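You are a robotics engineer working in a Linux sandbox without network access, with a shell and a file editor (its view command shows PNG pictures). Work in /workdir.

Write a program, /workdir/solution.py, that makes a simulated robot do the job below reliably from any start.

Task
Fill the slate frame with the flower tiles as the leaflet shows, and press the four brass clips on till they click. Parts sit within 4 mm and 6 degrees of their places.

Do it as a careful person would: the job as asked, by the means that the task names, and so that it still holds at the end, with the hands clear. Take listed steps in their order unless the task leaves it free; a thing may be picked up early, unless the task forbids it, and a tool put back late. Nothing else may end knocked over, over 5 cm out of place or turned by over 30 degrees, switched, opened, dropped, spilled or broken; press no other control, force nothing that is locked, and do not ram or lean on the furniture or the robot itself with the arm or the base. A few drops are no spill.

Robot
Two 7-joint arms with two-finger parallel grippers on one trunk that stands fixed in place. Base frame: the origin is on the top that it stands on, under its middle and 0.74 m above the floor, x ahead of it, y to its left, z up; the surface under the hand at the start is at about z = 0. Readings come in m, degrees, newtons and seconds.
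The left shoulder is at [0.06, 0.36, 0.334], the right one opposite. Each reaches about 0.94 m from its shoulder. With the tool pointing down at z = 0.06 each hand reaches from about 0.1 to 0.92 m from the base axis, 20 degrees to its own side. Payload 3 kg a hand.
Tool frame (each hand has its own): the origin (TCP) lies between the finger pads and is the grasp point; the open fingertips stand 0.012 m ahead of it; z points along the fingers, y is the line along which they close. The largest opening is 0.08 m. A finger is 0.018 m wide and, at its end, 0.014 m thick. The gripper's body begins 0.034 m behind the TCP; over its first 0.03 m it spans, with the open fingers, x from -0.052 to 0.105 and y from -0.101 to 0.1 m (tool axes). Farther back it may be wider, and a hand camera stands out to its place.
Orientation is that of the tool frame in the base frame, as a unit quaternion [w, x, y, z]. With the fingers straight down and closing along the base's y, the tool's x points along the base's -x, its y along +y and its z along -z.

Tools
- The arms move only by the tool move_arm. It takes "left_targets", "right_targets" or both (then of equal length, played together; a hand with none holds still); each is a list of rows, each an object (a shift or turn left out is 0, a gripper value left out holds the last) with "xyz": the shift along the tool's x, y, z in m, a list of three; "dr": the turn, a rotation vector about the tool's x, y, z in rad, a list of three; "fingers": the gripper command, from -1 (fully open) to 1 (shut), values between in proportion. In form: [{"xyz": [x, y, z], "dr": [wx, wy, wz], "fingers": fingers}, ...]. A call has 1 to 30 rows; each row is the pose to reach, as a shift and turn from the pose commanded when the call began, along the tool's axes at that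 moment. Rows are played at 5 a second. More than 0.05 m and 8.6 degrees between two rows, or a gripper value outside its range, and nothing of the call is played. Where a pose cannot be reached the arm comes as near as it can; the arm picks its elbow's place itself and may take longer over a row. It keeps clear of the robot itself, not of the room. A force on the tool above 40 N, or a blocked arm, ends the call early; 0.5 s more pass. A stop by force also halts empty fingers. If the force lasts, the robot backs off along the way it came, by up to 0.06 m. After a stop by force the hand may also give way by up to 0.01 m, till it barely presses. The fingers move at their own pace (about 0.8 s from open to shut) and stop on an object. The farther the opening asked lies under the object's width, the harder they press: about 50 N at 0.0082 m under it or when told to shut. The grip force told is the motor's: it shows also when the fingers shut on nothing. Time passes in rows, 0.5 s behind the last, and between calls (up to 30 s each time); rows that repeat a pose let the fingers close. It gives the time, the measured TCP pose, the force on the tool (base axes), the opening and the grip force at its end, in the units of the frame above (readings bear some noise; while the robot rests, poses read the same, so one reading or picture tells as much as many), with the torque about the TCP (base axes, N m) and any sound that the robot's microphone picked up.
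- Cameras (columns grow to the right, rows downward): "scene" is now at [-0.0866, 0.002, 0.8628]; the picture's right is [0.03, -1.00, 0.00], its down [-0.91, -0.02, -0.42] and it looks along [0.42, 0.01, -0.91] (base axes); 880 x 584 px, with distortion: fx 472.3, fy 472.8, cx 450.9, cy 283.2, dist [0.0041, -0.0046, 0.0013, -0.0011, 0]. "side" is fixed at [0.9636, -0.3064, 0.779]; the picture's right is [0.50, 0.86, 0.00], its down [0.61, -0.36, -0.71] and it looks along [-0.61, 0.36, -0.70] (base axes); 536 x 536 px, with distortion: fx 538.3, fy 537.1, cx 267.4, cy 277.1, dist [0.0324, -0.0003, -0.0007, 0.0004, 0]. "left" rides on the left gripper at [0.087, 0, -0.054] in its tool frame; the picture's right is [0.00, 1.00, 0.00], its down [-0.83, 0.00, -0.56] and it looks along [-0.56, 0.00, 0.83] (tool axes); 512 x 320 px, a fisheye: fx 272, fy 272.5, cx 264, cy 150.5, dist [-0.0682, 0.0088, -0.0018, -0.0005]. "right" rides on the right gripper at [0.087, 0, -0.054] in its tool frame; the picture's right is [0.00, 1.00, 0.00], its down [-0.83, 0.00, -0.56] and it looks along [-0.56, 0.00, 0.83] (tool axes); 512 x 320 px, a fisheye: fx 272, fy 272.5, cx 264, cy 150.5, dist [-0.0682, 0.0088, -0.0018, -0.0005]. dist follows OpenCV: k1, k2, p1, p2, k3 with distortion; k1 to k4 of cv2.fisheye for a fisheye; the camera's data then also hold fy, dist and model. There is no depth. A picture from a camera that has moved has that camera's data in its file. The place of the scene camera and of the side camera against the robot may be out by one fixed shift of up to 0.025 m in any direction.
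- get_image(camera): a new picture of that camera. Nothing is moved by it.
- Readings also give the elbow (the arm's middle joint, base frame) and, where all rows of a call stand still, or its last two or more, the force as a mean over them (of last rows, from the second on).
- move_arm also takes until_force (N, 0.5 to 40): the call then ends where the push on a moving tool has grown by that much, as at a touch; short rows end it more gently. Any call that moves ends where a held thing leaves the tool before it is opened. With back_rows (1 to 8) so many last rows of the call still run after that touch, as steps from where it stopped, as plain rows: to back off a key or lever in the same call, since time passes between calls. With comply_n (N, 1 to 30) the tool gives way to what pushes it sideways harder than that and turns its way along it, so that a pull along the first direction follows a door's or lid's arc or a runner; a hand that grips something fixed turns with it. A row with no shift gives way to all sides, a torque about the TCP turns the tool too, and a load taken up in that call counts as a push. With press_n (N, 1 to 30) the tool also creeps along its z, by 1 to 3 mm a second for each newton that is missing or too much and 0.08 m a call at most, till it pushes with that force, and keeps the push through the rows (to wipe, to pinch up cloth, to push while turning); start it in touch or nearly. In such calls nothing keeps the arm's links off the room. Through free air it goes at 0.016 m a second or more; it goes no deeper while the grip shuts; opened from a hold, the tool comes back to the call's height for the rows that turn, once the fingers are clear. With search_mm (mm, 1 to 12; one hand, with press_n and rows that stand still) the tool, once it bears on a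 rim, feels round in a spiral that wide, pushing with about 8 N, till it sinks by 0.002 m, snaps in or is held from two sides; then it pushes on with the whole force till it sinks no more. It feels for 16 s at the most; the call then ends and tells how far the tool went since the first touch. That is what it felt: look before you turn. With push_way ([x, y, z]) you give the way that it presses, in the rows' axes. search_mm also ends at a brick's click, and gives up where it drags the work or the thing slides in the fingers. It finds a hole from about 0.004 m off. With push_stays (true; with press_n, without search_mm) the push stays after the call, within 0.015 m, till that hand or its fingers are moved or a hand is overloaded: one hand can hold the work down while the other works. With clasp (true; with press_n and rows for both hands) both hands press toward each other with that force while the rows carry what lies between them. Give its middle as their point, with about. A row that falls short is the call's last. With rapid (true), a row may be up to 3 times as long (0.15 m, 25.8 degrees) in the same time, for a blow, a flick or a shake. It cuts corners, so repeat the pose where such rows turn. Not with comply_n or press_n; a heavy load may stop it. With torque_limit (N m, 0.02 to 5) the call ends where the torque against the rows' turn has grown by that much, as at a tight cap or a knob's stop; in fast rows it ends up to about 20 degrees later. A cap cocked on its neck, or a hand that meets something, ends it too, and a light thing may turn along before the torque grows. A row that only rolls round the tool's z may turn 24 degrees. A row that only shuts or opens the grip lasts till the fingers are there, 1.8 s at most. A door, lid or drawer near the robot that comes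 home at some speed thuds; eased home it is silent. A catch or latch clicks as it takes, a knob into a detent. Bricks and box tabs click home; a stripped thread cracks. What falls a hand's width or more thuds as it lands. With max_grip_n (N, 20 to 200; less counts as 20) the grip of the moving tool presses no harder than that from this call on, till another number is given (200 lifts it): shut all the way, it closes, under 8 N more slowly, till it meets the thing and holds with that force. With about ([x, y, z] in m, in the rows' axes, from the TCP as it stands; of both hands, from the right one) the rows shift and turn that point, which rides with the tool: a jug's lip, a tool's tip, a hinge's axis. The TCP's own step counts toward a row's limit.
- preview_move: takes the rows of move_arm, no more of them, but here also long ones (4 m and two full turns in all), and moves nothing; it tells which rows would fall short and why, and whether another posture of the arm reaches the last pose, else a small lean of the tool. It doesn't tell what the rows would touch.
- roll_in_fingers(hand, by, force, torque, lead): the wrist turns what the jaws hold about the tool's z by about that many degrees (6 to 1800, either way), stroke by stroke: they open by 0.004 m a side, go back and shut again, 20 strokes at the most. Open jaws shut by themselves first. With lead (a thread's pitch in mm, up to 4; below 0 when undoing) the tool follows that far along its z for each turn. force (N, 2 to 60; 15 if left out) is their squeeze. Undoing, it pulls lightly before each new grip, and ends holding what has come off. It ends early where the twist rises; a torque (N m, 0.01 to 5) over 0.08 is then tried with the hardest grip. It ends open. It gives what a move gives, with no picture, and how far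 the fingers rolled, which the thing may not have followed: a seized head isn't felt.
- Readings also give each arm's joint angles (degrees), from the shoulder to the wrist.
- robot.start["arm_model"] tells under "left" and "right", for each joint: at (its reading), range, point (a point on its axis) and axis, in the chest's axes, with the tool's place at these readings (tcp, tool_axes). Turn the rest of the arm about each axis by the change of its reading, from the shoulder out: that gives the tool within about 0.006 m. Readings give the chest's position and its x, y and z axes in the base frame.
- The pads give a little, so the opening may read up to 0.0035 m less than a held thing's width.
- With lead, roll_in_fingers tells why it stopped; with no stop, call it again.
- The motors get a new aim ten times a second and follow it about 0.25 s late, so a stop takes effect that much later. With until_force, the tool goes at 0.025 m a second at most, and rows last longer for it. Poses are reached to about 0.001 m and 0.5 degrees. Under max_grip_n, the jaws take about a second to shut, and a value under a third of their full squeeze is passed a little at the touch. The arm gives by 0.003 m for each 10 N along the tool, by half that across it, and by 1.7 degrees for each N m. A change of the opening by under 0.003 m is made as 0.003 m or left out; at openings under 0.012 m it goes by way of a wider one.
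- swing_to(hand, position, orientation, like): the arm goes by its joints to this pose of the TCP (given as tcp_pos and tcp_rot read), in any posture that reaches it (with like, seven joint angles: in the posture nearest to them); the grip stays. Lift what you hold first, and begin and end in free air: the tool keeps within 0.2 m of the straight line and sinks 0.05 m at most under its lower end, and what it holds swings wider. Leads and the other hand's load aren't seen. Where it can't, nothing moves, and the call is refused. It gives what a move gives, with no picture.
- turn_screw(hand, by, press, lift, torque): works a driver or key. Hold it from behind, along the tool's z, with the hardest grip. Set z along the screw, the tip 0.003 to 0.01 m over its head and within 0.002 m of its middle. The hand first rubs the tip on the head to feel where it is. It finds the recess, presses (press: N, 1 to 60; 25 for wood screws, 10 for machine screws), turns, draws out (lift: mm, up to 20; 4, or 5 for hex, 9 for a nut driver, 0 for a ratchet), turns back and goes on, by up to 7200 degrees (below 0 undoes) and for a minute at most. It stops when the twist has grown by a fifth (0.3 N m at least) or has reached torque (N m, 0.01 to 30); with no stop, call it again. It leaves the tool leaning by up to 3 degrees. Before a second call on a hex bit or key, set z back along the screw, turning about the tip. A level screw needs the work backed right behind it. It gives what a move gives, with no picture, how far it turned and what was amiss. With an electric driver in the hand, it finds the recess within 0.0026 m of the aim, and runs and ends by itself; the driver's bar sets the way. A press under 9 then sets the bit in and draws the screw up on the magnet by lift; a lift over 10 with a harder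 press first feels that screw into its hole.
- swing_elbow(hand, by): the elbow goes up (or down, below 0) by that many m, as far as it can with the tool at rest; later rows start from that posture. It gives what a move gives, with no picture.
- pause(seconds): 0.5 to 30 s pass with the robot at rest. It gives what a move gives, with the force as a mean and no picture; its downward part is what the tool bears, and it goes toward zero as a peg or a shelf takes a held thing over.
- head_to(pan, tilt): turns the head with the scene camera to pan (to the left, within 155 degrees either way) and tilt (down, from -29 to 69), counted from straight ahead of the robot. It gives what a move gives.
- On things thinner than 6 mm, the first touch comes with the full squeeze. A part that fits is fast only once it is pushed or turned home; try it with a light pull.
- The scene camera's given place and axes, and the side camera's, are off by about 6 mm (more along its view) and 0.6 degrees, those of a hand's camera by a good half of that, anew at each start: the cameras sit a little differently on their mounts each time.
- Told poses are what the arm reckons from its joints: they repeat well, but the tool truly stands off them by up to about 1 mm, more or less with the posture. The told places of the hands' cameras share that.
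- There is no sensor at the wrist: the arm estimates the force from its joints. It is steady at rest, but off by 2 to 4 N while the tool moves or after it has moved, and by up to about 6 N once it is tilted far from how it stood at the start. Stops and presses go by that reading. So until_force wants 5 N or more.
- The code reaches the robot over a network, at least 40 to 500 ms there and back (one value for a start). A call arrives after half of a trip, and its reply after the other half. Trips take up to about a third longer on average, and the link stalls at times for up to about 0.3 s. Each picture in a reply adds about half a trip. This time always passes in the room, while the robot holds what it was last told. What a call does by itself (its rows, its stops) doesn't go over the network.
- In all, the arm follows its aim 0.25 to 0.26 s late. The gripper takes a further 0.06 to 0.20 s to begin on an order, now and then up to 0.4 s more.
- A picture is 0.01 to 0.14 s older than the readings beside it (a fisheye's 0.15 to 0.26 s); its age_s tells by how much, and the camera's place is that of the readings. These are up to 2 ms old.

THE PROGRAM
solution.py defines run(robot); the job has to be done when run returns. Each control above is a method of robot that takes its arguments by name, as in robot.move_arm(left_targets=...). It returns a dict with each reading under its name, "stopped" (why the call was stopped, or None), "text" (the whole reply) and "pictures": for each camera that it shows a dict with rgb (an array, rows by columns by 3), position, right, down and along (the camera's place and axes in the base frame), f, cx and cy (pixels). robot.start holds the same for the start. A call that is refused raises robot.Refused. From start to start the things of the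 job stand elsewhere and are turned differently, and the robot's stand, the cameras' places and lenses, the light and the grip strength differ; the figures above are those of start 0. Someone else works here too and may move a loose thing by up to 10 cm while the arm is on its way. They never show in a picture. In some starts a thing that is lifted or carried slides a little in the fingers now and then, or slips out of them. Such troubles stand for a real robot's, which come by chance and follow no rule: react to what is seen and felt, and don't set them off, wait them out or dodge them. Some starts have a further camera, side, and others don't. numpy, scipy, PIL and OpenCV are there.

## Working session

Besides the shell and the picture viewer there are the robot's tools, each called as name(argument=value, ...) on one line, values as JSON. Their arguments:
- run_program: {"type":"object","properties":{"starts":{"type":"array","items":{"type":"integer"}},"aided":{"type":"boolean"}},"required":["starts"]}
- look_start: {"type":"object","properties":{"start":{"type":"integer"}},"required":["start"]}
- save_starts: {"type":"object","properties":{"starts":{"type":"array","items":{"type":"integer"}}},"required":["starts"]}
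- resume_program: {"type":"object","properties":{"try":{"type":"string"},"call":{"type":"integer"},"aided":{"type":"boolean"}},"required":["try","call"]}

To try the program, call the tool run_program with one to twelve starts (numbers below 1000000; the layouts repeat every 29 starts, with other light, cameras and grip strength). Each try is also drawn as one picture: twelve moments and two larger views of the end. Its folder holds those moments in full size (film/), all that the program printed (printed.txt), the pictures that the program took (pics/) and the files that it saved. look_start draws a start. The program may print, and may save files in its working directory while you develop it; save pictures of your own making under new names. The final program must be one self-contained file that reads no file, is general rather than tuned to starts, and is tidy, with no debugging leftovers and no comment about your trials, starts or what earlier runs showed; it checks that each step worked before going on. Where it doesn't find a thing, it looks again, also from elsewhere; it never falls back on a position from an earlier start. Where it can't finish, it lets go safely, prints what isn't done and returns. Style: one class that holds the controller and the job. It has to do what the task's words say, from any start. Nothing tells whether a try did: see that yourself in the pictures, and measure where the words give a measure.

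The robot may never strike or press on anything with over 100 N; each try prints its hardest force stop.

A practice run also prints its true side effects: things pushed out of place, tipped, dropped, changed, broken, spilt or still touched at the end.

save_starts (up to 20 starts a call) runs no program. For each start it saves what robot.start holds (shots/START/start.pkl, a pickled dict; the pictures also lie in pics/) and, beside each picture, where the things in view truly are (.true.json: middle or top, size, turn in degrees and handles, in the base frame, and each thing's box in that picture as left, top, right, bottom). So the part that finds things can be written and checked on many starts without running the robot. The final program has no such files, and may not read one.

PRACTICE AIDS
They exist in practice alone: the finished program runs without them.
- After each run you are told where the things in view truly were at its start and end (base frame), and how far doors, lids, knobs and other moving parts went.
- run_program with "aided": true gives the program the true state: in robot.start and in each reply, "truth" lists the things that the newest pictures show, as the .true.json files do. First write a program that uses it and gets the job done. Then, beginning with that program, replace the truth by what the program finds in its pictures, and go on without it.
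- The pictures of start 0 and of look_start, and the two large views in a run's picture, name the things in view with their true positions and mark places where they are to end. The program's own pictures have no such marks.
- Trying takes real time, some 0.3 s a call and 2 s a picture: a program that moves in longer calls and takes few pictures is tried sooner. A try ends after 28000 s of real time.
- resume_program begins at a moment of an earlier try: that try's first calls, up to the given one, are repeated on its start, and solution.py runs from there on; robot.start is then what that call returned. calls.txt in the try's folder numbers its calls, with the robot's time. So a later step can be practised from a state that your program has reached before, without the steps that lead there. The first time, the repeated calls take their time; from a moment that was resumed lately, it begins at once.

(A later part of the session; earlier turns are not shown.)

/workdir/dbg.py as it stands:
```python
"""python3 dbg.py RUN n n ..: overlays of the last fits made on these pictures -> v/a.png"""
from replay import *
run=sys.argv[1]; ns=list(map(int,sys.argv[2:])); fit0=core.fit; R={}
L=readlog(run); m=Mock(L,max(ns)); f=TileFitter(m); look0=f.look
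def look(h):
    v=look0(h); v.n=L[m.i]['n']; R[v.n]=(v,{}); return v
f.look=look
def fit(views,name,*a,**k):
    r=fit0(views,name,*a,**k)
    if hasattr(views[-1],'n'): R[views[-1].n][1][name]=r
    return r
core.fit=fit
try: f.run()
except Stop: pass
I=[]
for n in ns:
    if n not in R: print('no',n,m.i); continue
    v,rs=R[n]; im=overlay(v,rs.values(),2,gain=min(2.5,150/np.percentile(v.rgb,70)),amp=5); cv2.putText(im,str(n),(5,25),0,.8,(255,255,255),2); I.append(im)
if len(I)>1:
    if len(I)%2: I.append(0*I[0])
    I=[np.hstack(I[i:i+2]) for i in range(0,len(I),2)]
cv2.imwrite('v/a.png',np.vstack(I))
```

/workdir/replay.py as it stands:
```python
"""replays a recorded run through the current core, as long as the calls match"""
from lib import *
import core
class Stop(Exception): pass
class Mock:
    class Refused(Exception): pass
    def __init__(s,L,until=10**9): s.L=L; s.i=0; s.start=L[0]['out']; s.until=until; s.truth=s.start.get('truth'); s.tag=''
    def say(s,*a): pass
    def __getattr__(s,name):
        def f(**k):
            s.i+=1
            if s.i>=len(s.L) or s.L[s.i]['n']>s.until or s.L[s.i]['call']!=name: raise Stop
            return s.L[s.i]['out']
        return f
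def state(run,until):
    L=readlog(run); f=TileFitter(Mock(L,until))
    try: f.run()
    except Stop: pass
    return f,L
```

```bash
cd /workdir && grep -E "^# (follow_frame|measure_load)" runs/019*/trace.txt | cut -c1-170 | sed -n '1,60p'; grep -B3 -A3 REFUSED runs/019*/trace.txt | cut -c1-150; grep -n -A22 "^plan pink ('left', 90" runs/019*/trace.txt | cut -c1-150
```

```text
# measure_load 0.0s teal sup 1.00 doubt [0.47 0.51 0.   0.   0.   0.51] held [-0.15 -0.89 23.8 ] head 104.5 tilt 0.3 ERR [ 0.9 -0.9 -0. ] dyaw 0.2 tilt 0/0
# measure_load 0.0s teal sup 0.97 doubt [0.48 0.38 0.93 0.   1.38 0.45] held [ 0.03 -1.06 23.8 ] head 104.5 tilt 0.5 ERR [ 0.6 -0.6 -0.1] dyaw 0.1 tilt 0/0
# follow_frame 0.0s sup 1.00 doubt [0.14 0.16 0.1 ] at [320.94 -70.02] -89.94 ERR [ 0.9 -0.   0.5] dyaw 0.1 tilt 0/0
# measure_load 0.0s teal sup 0.98 doubt [0.48 0.37 0.93 0.   1.35 0.44] held [ 0.46 -1.14 24.08] head 104.3 tilt 1.2 ERR [ 0.5 -0.3  0.2] dyaw 0.3 tilt 1/0
# follow_frame 0.0s sup 0.87 doubt [0.19 0.18 0.12] at [320.81 -70.06] -89.94 ERR [ 0.8 -0.1  0.5] dyaw 0.1 tilt 0/0
# follow_frame 0.0s sup 1.00 doubt [0.14 0.16 0.1 ] at [320.93 -69.73] -89.97 ERR [0.9 0.3 0.5] dyaw 0.0 tilt 0/0
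# measure_load 0.0s red sup 0.95 doubt [0.33 0.8  0.   0.   0.   0.53] held [ 3.28 -0.22 23.18] head -149.4 tilt 11.9 ERR [-2.9 -2.1  0.8] dyaw -0.2 tilt 0/0
# measure_load 0.0s red sup 0.95 doubt [0.22 0.42 0.   0.   0.   0.48] held [-0.39 -0.39 23.8 ] head -149.8 tilt 0.2 ERR [0.4 1.3 0.5] dyaw -0.3 tilt 0/0
# measure_load 0.0s red sup 1.00 doubt [0.46 0.35 0.54 0.   1.51 0.4 ] held [-0.55 -0.02 24.33] head -149.4 tilt 0.5 ERR [ 0.6  0.4 -0.2] dyaw -0.1 tilt 1/0
# follow_frame 0.0s sup 0.94 doubt [0.21 0.18 0.15] at [320.57 -70.13] -90.00 ERR [ 0.6 -0.1  0.5] dyaw 0.0 tilt 0/0
# measure_load 0.0s red sup 1.00 doubt [0.46 0.35 0.53 0.   1.5  0.4 ] held [-0.69  0.29 24.76] head -149.1 tilt 0.9 ERR [ 0.   0.4 -0.6] dyaw -0.4 tilt 1/1
# follow_frame 0.0s sup 0.93 doubt [0.24 0.19 0.16] at [320.49 -70.38] -90.10 ERR [ 0.5 -0.4  0.5] dyaw -0.1 tilt 0/0
# follow_frame 0.0s sup 1.00 doubt [0.17 0.15 0.12] at [320.74 -70.27] -90.05 ERR [ 0.7 -0.3  0.5] dyaw -0.0 tilt 0/0
# measure_load 0.0s purple sup 0.98 doubt [0.63 0.53 0.   0.   0.   0.47] held [-1.97  1.34 23.9 ] head 134.3 tilt 0.1 ERR [ 2.   0.6 -0. ] dyaw 0.3 tilt 0/0
# measure_load 0.0s purple sup 1.00 doubt [0.49 0.4  1.12 0.   1.35 0.45] held [-2.11  1.34 24.93] head 134.1 tilt 0.5 ERR [ 2.2  1.2 -0.5] dyaw 0.4 tilt 0/0
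# follow_frame 0.0s sup 0.97 doubt [0.13 0.17 0.1 ] at [320.91 -70.02] -90.40 ERR [ 0.9 -0.   0.5] dyaw -0.4 tilt 0/0
# measure_load 0.0s purple sup 1.00 doubt [0.49 0.4  1.13 0.   1.31 0.45] held [-1.88  1.22 25.58] head 134.3 tilt 0.1 ERR [ 1.8  0.6 -2. ] dyaw 0.4 tilt 0/0
# follow_frame 0.0s sup 1.00 doubt [0.11 0.18 0.12] at [320.54 -69.53] -89.99 ERR [0.5 0.5 0.5] dyaw 0.0 tilt 0/0
# follow_frame 0.0s sup 0.98 doubt [0.13 0.14 0.1 ] at [320.85 -69.53] -89.99 ERR [0.8 0.5 0.5] dyaw 0.0 tilt 0/0
# measure_load 0.0s orange sup 0.85 doubt [0.22 0.26 0.   0.   0.   0.5 ] held [-1.96 -0.01 24.3 ] head 0.5 tilt 0.2 ERR [ 0.6 -2.   0.5] dyaw -0.6 tilt 0/0
# measure_load 0.0s orange sup 1.00 doubt [0.45 0.24 0.46 0.   1.41 0.38] held [-2.27 -0.46 24.93] head 0.4 tilt 0.4 ERR [-0.7 -2.5 -0.6] dyaw 0.1 tilt 0/0
# follow_frame 0.0s sup 1.00 doubt [0.18 0.1  0.1 ] at [319.78 -70.68] -90.25 ERR [-0.2 -0.7  0.5] dyaw -0.3 tilt 0/0
# measure_load 0.0s orange sup 1.00 doubt [0.45 0.21 0.43 0.   1.39 0.37] held [-2.4  -0.52 24.99] head 0.4 tilt 0.5 ERR [-0.8 -3.2 -0.9] dyaw -0.2 tilt 0/1
# follow_frame 0.0s sup 1.00 doubt [0.16 0.1  0.09] at [320.11 -70.63] -90.32 ERR [ 0.1 -0.6  0.5] dyaw -0.3 tilt 0/0
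# follow_frame 0.0s sup 0.84 doubt [0.2 0.1 0.1] at [320.09 -70.81] -90.31 ERR [ 0.1 -0.8  0.5] dyaw -0.3 tilt 0/0
# measure_load 0.0s yellow sup 0.95 doubt [0.31 0.34 0.   0.   0.   0.57] held [-1.87 -0.27 23.9 ] head -104.6 tilt 0.1 ERR [0.8 0.9 0.5] dyaw 0.1 tilt 0/0
# measure_load 0.0s yellow sup 0.95 doubt [0.46 0.36 0.65 0.   1.57 0.46] held [-1.89 -0.1  24.3 ] head -104.7 tilt 0.1 ERR [-0.6  0.7 -0.7] dyaw -0.4 tilt 0/0
# follow_frame 0.0s sup 1.00 doubt [0.13 0.16 0.1 ] at [320.47 -70.11] -90.12 ERR [ 0.5 -0.1  0.5] dyaw -0.1 tilt 0/0
# measure_load 0.0s yellow sup 0.88 doubt [0.46 0.36 0.63 0.   1.56 0.43] held [-1.76 -0.04 23.77] head -104.7 tilt 0.2 ERR [-0.5  0.6  0.8] dyaw 0.0 tilt 0/0
# follow_frame 0.0s sup 1.00 doubt [0.2  0.17 0.13] at [320.5  -70.18] -90.07 ERR [ 0.5 -0.2  0.5] dyaw -0.1 tilt 0/0
# follow_frame 0.0s sup 1.00 doubt [0.13 0.16 0.1 ] at [320.11 -69.96] -90.13 ERR [0.1 0.  0.5] dyaw -0.1 tilt 0/0
# measure_load 0.0s green sup 1.00 doubt [0.36 0.32 0.   0.   0.   0.84] held [-19.89  -2.24  16.21] head -62.2 tilt 59.4 ERR [ 3.3 -1.8  1.7] dyaw -0.1 tilt 14/15
# measure_load 0.0s green sup 1.00 doubt [0.28 0.37 0.   0.   0.   1.27] held [-20.52  -0.11  15.32] head -25.1 tilt 61.4 ERR [ 4.4 -0.8  1.5] dyaw -0.0 tilt 18/17
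# measure_load 0.0s green sup 1.00 doubt [0.29 0.51 0.   0.   0.   0.42] held [-0.31  2.34 24.1 ] head 140.0 tilt 0.2 ERR [ 0.5 -0.5 -0. ] dyaw -0.1 tilt 0/0
# measure_load 0.0s green sup 0.93 doubt [0.46 0.37 0.54 0.   1.25 0.4 ] held [-0.34  2.2  24.39] head 139.5 tilt 0.5 ERR [ 0.3  0.7 -0.5] dyaw 0.3 tilt 0/0
# follow_frame 0.0s sup 1.00 doubt [0.21 0.15 0.13] at [320.47 -70.05] -90.01 ERR [ 0.5 -0.1  0.5] dyaw -0.0 tilt 0/0
# measure_load 0.0s green sup 0.67 doubt [0.47 0.4  0.53 0.   1.34 0.43] held [-0.12  2.05 24.41] head 139.6 tilt 0.3 ERR [0.4 0.3 0.2] dyaw 0.2 tilt 0/0
# follow_frame 0.0s sup 0.97 doubt [0.23 0.19 0.17] at [320.28 -70.21] -89.97 ERR [ 0.3 -0.2  0.5] dyaw 0.0 tilt 0/0
# follow_frame 0.0s sup 1.00 doubt [0.18 0.15 0.12] at [320.3  -69.86] -89.96 ERR [0.3 0.1 0.5] dyaw 0.0 tilt 0/0
# measure_load 0.0s pink sup 0.98 doubt [0.6  0.71 0.   0.   0.   0.37] held [ 3.89 -0.04 23.66] head 29.5 tilt 12.0 ERR [-0.1  0.3  0.7] dyaw 0.5 tilt 0/0
# measure_load 0.0s pink sup 0.89 doubt [0.19 0.24 0.   0.   0.   0.49] held [ 0.32 -0.7  23.7 ] head 89.5 tilt 0.1 ERR [-0.8 -1.5  0.5] dyaw -0.4 tilt 0/0
# measure_load 0.0s pink sup 0.95 doubt [0.44 0.19 0.46 0.   1.49 0.37] held [ 0.56 -1.02 23.67] head 89.8 tilt 0.3 ERR [ 0.4 -0.6  0.6] dyaw -0.2 tilt 0/0
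# follow_frame 0.0s sup 0.66 doubt [0.52 0.27 0.11] at [316.92 -67.53] -90.41 ERR [-3.1  2.5  0.5] dyaw -0.4 tilt 0/0
# measure_load 0.0s pink sup 0.92 doubt [0.44 0.21 0.47 0.   1.53 0.34] held [ 1.09 -0.9  23.17] head 89.8 tilt 1.0 ERR [-0.5 -0.9  1.2] dyaw -0.2 tilt 1/0
# follow_frame 0.0s sup 0.00 doubt [2.44 1.83 1.29] at [316.92 -67.53] -90.41 ERR [-3.1  2.5  0.5] dyaw -0.4 tilt 0/0
# measure_load 0.0s pink sup 0.89 doubt [0.23 0.22 0.   0.   0.   0.56] held [-1.02 -0.58 24.1 ] head -90.6 tilt 0.3 ERR [-1.6  0.   0.5] dyaw 0.6 tilt 0/0
# measure_load 0.0s pink sup 0.97 doubt [0.44 0.18 0.49 0.   1.5  0.4 ] held [-0.27 -0.27 24.03] head -90.7 tilt 1.1 ERR [-1.7  0.5  0.5] dyaw 0.7 tilt 1/0
# follow_frame 0.1s sup 0.44 doubt [0.33 0.39 0.2 ] at [316.92 -67.53] -90.41 ERR [-3.1  2.5  0.5] dyaw -0.4 tilt 0/0
# measure_load 0.0s pink sup 1.00 doubt [0.26 0.42 0.   0.   0.   0.54] held [-0.69  0.14 23.8 ] head -119.6 tilt 0.2 ERR [ 0.5 -0.7  0.5] dyaw -0.3 tilt 0/0
# measure_load 0.0s pink sup 1.00 doubt [0.47 0.37 0.67 0.   1.49 0.42] held [-0.41  0.15 23.9 ] head -119.8 tilt 0.2 ERR [-1.9  0.6 -0.2] dyaw -0.1 tilt 0/0
# follow_frame 0.1s sup 0.46 doubt [0.27 0.42 0.16] at [312.91 -72.82] -90.59 ERR [-7.1 -2.8  0.5] dyaw -0.6 tilt 0/0
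# measure_load 0.0s pink sup 0.90 doubt [0.47 0.37 0.63 0.   1.5  0.44] held [-0.02  0.01 23.58] head -119.9 tilt 0.7 ERR [-1.3  0.2  0. ] dyaw -0.4 tilt 1/0
# follow_frame 0.0s sup 0.00 doubt [8.   8.   2.29] at [312.91 -72.82] -90.59 ERR [-7.1 -2.8  0.5] dyaw -0.6 tilt 0/0
# measure_load 0.0s pink sup 0.94 doubt [0.23 0.23 0.   0.   0.   0.43] held [-0.69  0.37 24.2 ] head 75.0 tilt 0.2 ERR [ 0.7 -0.5  0.5] dyaw 0.2 tilt 0/0
# measure_load 0.0s pink sup 0.97 doubt [0.43 0.21 0.45 0.   1.43 0.4 ] held [-0.4  -0.06 24.47] head 75.3 tilt 0.8 ERR [ 0.2  0.6 -0.2] dyaw 0.1 tilt 1/0
# follow_frame 0.0s sup 0.00 doubt [8.   8.   2.29] at [312.91 -72.82] -90.59 ERR [-7.1 -2.8  0.5] dyaw -0.6 tilt 0/0
# measure_load 0.0s pink sup 0.92 doubt [0.2  0.2  0.   0.   0.   0.49] held [-0.27  0.09 24.  ] head -90.1 tilt 0.1 ERR [ 0.5 -0.8  0.5] dyaw -0.1 tilt 0/0
# measure_load 0.0s pink sup 0.97 doubt [0.43 0.17 0.48 0.   1.5  0.39] held [ 0.49  0.29 23.62] head -90.0 tilt 1.1 ERR [ 1.  -0.6  0.4] dyaw 0.4 tilt 1/0
# follow_frame 0.0s sup 0.00 doubt [8.   8.   2.29] at [312.91 -72.82] -90.59 ERR [-7.1 -2.8  0.5] dyaw -0.6 tilt 0/0
# measure_load 0.0s pink sup 0.92 doubt [0.22 0.19 0.   0.   0.   0.47] held [-0.77 -0.18 24.2 ] head 105.5 tilt 0.3 ERR [ 0.4 -0.2  0.5] dyaw 0.2 tilt 0/0
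# plan 0.5s red
plan red ('left', 180, -12) False
70 118.2 move_ l [0.2601, 0.6801, 0.3003] F [-0.6, 0.1, 0.4] w 0.0438 0.0  
71 swing_to REFUSED it found no way there; nothing moved
PRINT red: the arm found no way to a pose
# plan 0.5s red
plan red ('left', 210, -12) False
--
# measure_load 0.0s green sup 1.00 doubt [0.36 0.32 0.   0.   0.   0.84] held [-19.89  -2.24  16.21] head -62.2 tilt 59.4 ERR [ 3.3 -1.8  1.7] dyaw -0
178 280.8 move_ r [0.2015, -0.4346, 0.1039] F [-0.5, 0.6, -2.5] w 0.024 35.8  
# free_spot 0.2s 
180 swing_to REFUSED it found no way there; nothing moved
PRINT green: the arm found no way to a pose
181 285.7 move_ r [0.2015, -0.4344, 0.0398] F [-1.2, 0.5, -2.3] w 0.024 36.1 {'until_force': 9} stopped in row 18 (right hand): the force on the tool 
182 287.2 move_ r [0.2014, -0.4344, 0.0411] F [-1.3, 0.4, -1.8] w 0.0362 0.0  
289:plan pink ('left', 90, 0) True
290-244 390.0 move_ l [0.2599, 0.6802, 0.3002] F [-0.2, -0.5, 1.4] w 0.0442 0.1  
291-245 393.7 swing l [0.2969, 0.1502, 0.1016] F [-2.1, 0.4, 0.9] w 0.0442 0.1  
292-# find_again 0.2s pink lastsup 1.00 ERR [ 0.1 -0.6  0.5] dyaw -0.6 tilt 0/0
293-247 396.3 move_ l [0.2972, 0.149, 0.0683] F [-1.4, 0.2, 0.7] w 0.0442 0.1 {'until_force': 12} 
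294-# find_again 0.1s pink lastsup 1.00 ERR [-0.  -1.1  0.5] dyaw -0.5 tilt 0/0
295-249 398.7 move_ l [0.2971, 0.1479, 0.0357] F [-2.1, -0.4, 1.0] w 0.0442 0.0 {'until_force': 12} 
296-250 400.4 move_ l [0.2971, 0.148, 0.0357] F [-2.6, -0.1, 1.8] w 0.0275 36.1  
297-# measure_load 0.0s pink sup 0.89 doubt [0.19 0.24 0.   0.   0.   0.49] held [ 0.32 -0.7  23.7 ] head 89.5 tilt 0.1 ERR [-0.8 -1.5  0.5] dyaw -0.4
298-252 402.9 move_ l [0.2973, 0.1489, 0.0969] F [-0.5, -0.8, 0.1] w 0.0275 36.0  
299-253 403.9 swing l [0.2971, 0.1487, 0.1216] F [-1.1, 0.4, 0.1] w 0.0275 35.5  
300-254 406.8 swing l [0.2938, -0.1512, 0.0958] F [-1.1, 0.9, 0.3] w 0.0275 36.3  
301-# measure_load 0.0s pink sup 0.95 doubt [0.44 0.19 0.46 0.   1.49 0.37] held [ 0.56 -1.02 23.67] head 89.8 tilt 0.3 ERR [ 0.4 -0.6  0.6] dyaw -0.2
302-# follow_frame 0.0s sup 0.66 doubt [0.52 0.27 0.11] at [316.92 -67.53] -90.41 ERR [-3.1  2.5  0.5] dyaw -0.4 tilt 0/0
303-256 409.1 move_ l [0.2912, -0.1436, 0.0649] F [-1.0, 1.4, 1.3] w 0.0275 35.7 {'until_force': 9} 
304-# measure_load 0.0s pink sup 0.92 doubt [0.44 0.21 0.47 0.   1.53 0.34] held [ 1.09 -0.9  23.17] head 89.8 tilt 1.0 ERR [-0.5 -0.9  1.2] dyaw -0.2
305-# follow_frame 0.0s sup 0.00 doubt [2.44 1.83 1.29] at [316.92 -67.53] -90.41 ERR [-3.1  2.5  0.5] dyaw -0.4 tilt 0/0
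306-PRINT pink: the frame isn't where it was
307-258 410.8 move_ l [0.2914, -0.144, 0.0966] F [-0.9, 0.0, -0.9] w 0.0275 36.3  
308-# free_spot 0.2s 
309-260 412.2 swing l [0.2911, -0.1437, 0.1211] F [-2.2, -1.4, 1.1] w 0.0275 35.2  
310-261 414.3 swing l [0.2968, 0.1333, 0.0966] F [-0.3, -0.6, 0.4] w 0.0275 35.9  
311-262 416.4 move_ l [0.2976, 0.1326, 0.0611] F [-1.2, -0.6, 0.6] w 0.0275 36.3 {'until_force': 9} 
```

```bash
cd /workdir && python3 - <<'E'
p='replay.py'; s=open(p).read()
s=s.replace('''            s.i+=1
''','''            if s.i+1<len(s.L) and s.L[s.i+1]['n']!=s.n+1: s.n+=1; raise s.Refused()
            s.i+=1; s.n+=1
''').replace("s.i=0;","s.i=0; s.n=0;")
open(p,'w').write(s)
E
python3 dbg.py 019_start2 255 257 $(python3 - <<'E'
import re
L=open('/workdir/runs/019_start2/trace.txt').read().split('\n')
i=[k for k,l in enumerate(L) if l.startswith('plan orange')][0]
print(*[int(L[k-1].split()[0])+1 for k in range(i,i+25) if L[k].startswith('# measure_load') and L[k-1][0].isdigit()][:3:2])
E
)
```

```text
red: the arm found no way to a pose
green: the arm found no way to a pose
pink: the frame isn't where it was
```

View /workdir/v/a.png

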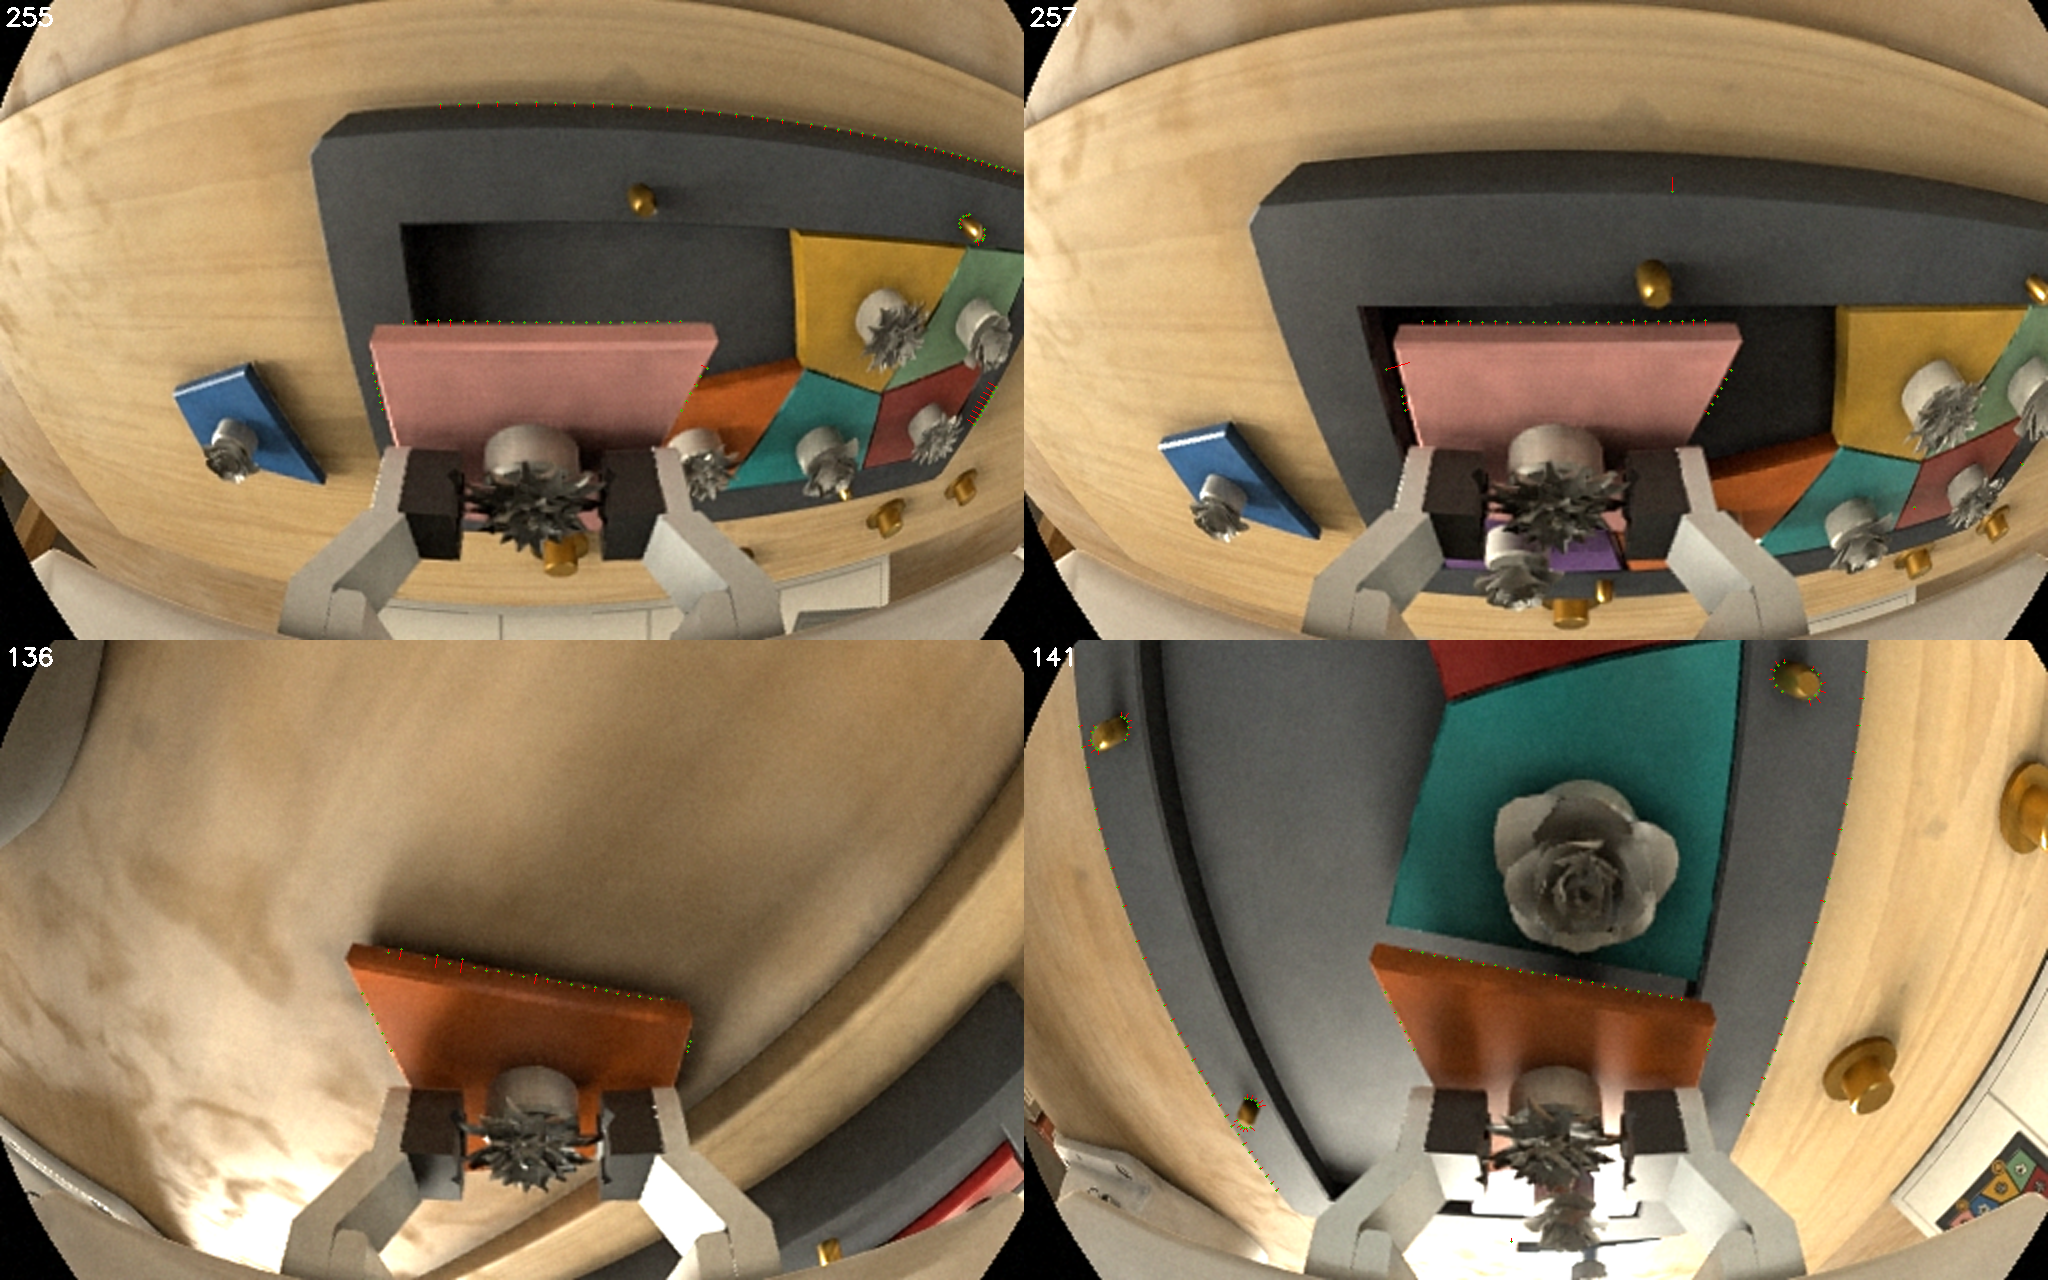

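```bash
cd /workdir && wc -l src/* && cat src/a_head.py
```

```text
  211 src/a_head.py
  226 src/b_vision.py
  125 src/bb_find.py
  106 src/c_arm.py
  172 src/d_control.py
  142 src/e_look.py
  348 src/f_job.py
 1330 total
"""Fill the slate frame with the eight flower tiles and press the four brass clips on.

Poses are 4 x 4 matrices in the base frame. A part's own origin lies on its underside: under the
knob of a tile, under the middle of a clip or of the frame. Lengths are in metres.
"""
from itertools import product
from types import SimpleNamespace

import cv2
import numpy as np
from scipy.spatial.distance import cdist
from scipy.spatial.transform import Rotation

HANDS = ("left", "right")

# The leaflet's view from above: where the joints between the tiles meet, in the frame's axes.
TOP_NODES = [(-.112, .056), (-.063, .056), (.008, .056), (.050, .056), (.112, .056)]
MID_NODES = [(-.112, -.009), (-.049, .008), (-.006, -.008), (.063, .007), (.112, -.002)]
LOW_NODES = [(-.112, -.056), (-.064, -.056), (.011, -.056), (.049, -.056), (.112, -.056)]
ROWS = ((("red", "teal", "orange", "purple"), MID_NODES, TOP_NODES),
        (("green", "yellow", "blue", "pink"), LOW_NODES, MID_NODES))
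CELLS = {name: np.array([low[i], low[i + 1], top[i + 1], top[i]])
         for names, low, top in ROWS for i, name in enumerate(names)}
TILE_ORDER = ("teal", "red", "purple", "orange", "yellow", "green", "pink", "blue")
PINS = [(-.056, .064), (.056, .064), (-.056, -.064), (.056, -.064)]
CLIPS = tuple(f"clip {number}" for number in range(1, len(PINS) + 1))
# The slate's darkest flecks, which tell the frame's two ends apart.
FLECKS = np.array([(.004, -.026), (-.020, -.033), (.063, .008), (.055, -.033)])

FRAME_HALF, RECESS_HALF = np.array([.134, .080]), np.array([.112, .056])
FLOOR, RIM, PIN_TOP, PIN_RADIUS = .016, .024, .033, .003
TILE_PLAY, TILE_THICK, TILE_HEIGHT = .00045, .008, .032
KNOB_RADIUS, FLOWER_RADIUS = .009, .014
BRIM_RADIUS, BRIM_THICK, HAT_RADIUS, CLIP_HEIGHT = .015, .003, .008, .016

# The corners of each part's outer wall as (outward, up), and the edge points to take per side.
SECTIONS = {"frame": (np.array([(0, 0), (0, RIM - .0004), (-.0004, RIM)]), 44),
            "pin": (np.array([(0, RIM), (0, PIN_TOP - .001), (-.001, PIN_TOP)]), 1),
            "tile": (np.array([(-.0006, 0), (0, .0006), (0, TILE_THICK - .0006), (-.0006, TILE_THICK)]), 24),
            "clip": (np.array([(0, 0), (0, BRIM_THICK)]), 2)}
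# Discs as (radius, height) that make up what stands on a part.
GRIPS = {"frame": [],
         "tile": [(KNOB_RADIUS, z) for z in (.008, .012, .016, .020)]
         + [(FLOWER_RADIUS, z) for z in (.023, .027, .031)],
         "clip": [(HAT_RADIUS, z) for z in (.004, .008, .012, CLIP_HEIGHT)]}

# Each surface's log(R/G), log(G/B) less the wood's, from washed out by glare to full.
TINTS = {"wood": ((-.02, -.08), (.04, .07)), "grey": ((-.16, -.28), (-.13, -.23)),
         "red": ((.45, -.24), (.72, -.20)), "pink": ((.02, -.26), (.20, -.20)),
         "orange": ((.30, .03), (.47, .42)), "yellow": ((.04, .24), (.14, .62)),
         "teal": ((-.60, -.27), (-1.03, -.25)), "green": ((-.30, -.11), (-.42, -.05)),
         "blue": ((-.35, -.48), (-.57, -.62)), "purple": ((.03, -.55), (.15, -.73))}

BOARD_TOP, MAP_HEIGHT, LEAFLET_SLOPE = .012, .02, .7
SURFACES = (0., BOARD_TOP, BOARD_TOP + FLOOR, BOARD_TOP + RIM)
# The camera post as capsules (end, end, radius).
POST = (((0, 0, 0), (0, 0, .03), .052), ((0, 0, .085), (.048, 0, .085), .03), ((0, 0, .1), (-.087, 0, .86), .025))

FULL_OPENING, FINGER_TIP = .080, .012
# How the parts are taken: the grasp point's height, the width in the grip, and the openings to
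# approach and to let go.
TILE_GRIP = SimpleNamespace(height=.024, widths=(.021, .032), approach=.044, release=.036)
CLIP_GRIP = SimpleNamespace(height=.0165, widths=(.012, .019), approach=.029, release=.025)
YAWS = range(0, 360, 15)
LEANS = ((0, 12, -12), (24, -24), (36, -36, 44), (50, 55), (60, 65, 70))
HOVER, CARRY_HEIGHT, TOUCH = .065, .072, 9
SWELL, NOISE, GRAZE, ARM_ERROR = .6, 1.2, .45, .0004
UP = np.array([0., 0., 1.])


# ---------------------------------------------------------------------------------- geometry

def turn(vector):
    """The rotation matrix of a rotation vector."""
    return cv2.Rodrigues(np.asarray(vector, float))[0]


def pose(position=(0, 0, 0), rotation=None):
    result = np.eye(4)
    result[:3, 3] = position
    if rotation is not None:
        result[:3, :3] = rotation
    return result


def level(position, yaw=0.):
    """An upright pose, turned by yaw degrees."""
    return pose(position, turn(UP * np.radians(yaw)))


def pointing(yaw, lean=0.):
    """The tool's axes: fingers down, camera facing yaw, fingertips leaning toward the camera."""
    return turn(UP * np.radians(yaw)) @ turn([0, np.radians(lean), 0]) @ np.diag([-1., 1., -1.])


def raised(start, height):
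    return pose(UP * height) @ start


def backed(tool, distance):
    return tool @ pose(-UP * distance)


def apply(transform, points):
    return np.asarray(points) @ transform[:3, :3].T + transform[:3, 3]


def inverse(transform):
    return pose(-transform[:3, 3] @ transform[:3, :3], transform[:3, :3].T)


def nudged(start, step):
    """A pose after a shift and a turn (six numbers) in its own axes."""
    return start @ pose(step[:3], turn(step[3:]))


def difference(start, end):
    """The six numbers that nudge start to end."""
    change = inverse(start) @ end
    return np.r_[change[:3, 3], Rotation.from_matrix(change[:3, :3]).as_rotvec()]


def yaw_of(transform):
    return np.degrees(np.arctan2(transform[1, 0], transform[0, 0]))


def heading(tool):
    """The yaw that a hand's camera faces."""
    return np.degrees(np.arctan2(-tool[0, 1], tool[1, 1]))


def tilt_of(transform):
    return np.degrees(np.arccos(np.clip(transform[2, 2], -1, 1)))


def is_flat(place):
    return tilt_of(place) < .01


def apart(a, b):
    """The horizontal distance between two poses."""
    return np.linalg.norm(a[:2, 3] - b[:2, 3])


def side_normals(polygon):
    """The outward normals of a counter-clockwise polygon's sides."""
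    sides = np.roll(polygon, -1, 0) - polygon
    return np.c_[sides[:, 1], -sides[:, 0]] / np.linalg.norm(sides, axis=1)[:, None]


def shrunk(polygon, by):
    normals = side_normals(polygon)
    levels = (normals * polygon).sum(1) - by
    return np.array([np.linalg.solve(normals[[i - 1, i]], levels[[i - 1, i]])
                     for i in range(len(polygon))])


def outside(polygon, points):
    """How far points lie outside a convex polygon; below zero inside."""
    normals = side_normals(polygon)
    return (np.asarray(points)[..., :2] @ normals.T - (normals * polygon).sum(1)).max(-1)


def rectangle(half):
    return half * np.array([(-1, -1), (1, -1), (1, 1), (-1, 1)])


def circle(radius, count):
    angles = np.arange(count) * 2 * np.pi / count
    return radius * np.c_[np.cos(angles), np.sin(angles)]


def at_height(points, z):
    return np.c_[points, np.full(len(points), z)]


def centroid(polygon):
    moments = cv2.moments(polygon.astype(np.float32))
    return np.array([moments["m10"], moments["m01"]]) / moments["m00"]


def segment_distance(points, start, end):
    way = np.subtract(end, start)
    share = np.clip((points - start) @ way / (way @ way), 0, 1)
    return np.linalg.norm(points - start - share[:, None] * way, axis=1)


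def kind_of(name):
    return name.split()[0]


def grip_of(name):
    return TILE_GRIP if name in CELLS else CLIP_GRIP


def grasp(name, yaw, lean):
    """The tool's pose in a part's axes. Leaning far, it takes the part with the tips of its fingers."""
    return backed(pose(UP * grip_of(name).height, pointing(yaw, lean)), .004 * (lean > 40))


def lifted(tool, load=()):
    """Where a tool goes to have its fingers and the balls of its load above everything on the board."""
    tool = backed(tool, .04 * np.hypot(*tool[:2, 2]))
    lowest = min([tool[2, 3] - TILE_GRIP.height] + [apply(tool, ball[:3])[2] - ball[3] for ball in load])
    return raised(tool, max(0., CARRY_HEIGHT - lowest))


KNOBS = {name: centroid(cell) for name, cell in CELLS.items()}
OUTLINES = {name: shrunk(cell, TILE_PLAY) - KNOBS[name] for name, cell in CELLS.items()}
OUTLINES["frame"] = rectangle(FRAME_HALF)
OUTLINES["clip"] = circle(BRIM_RADIUS, 24)
```

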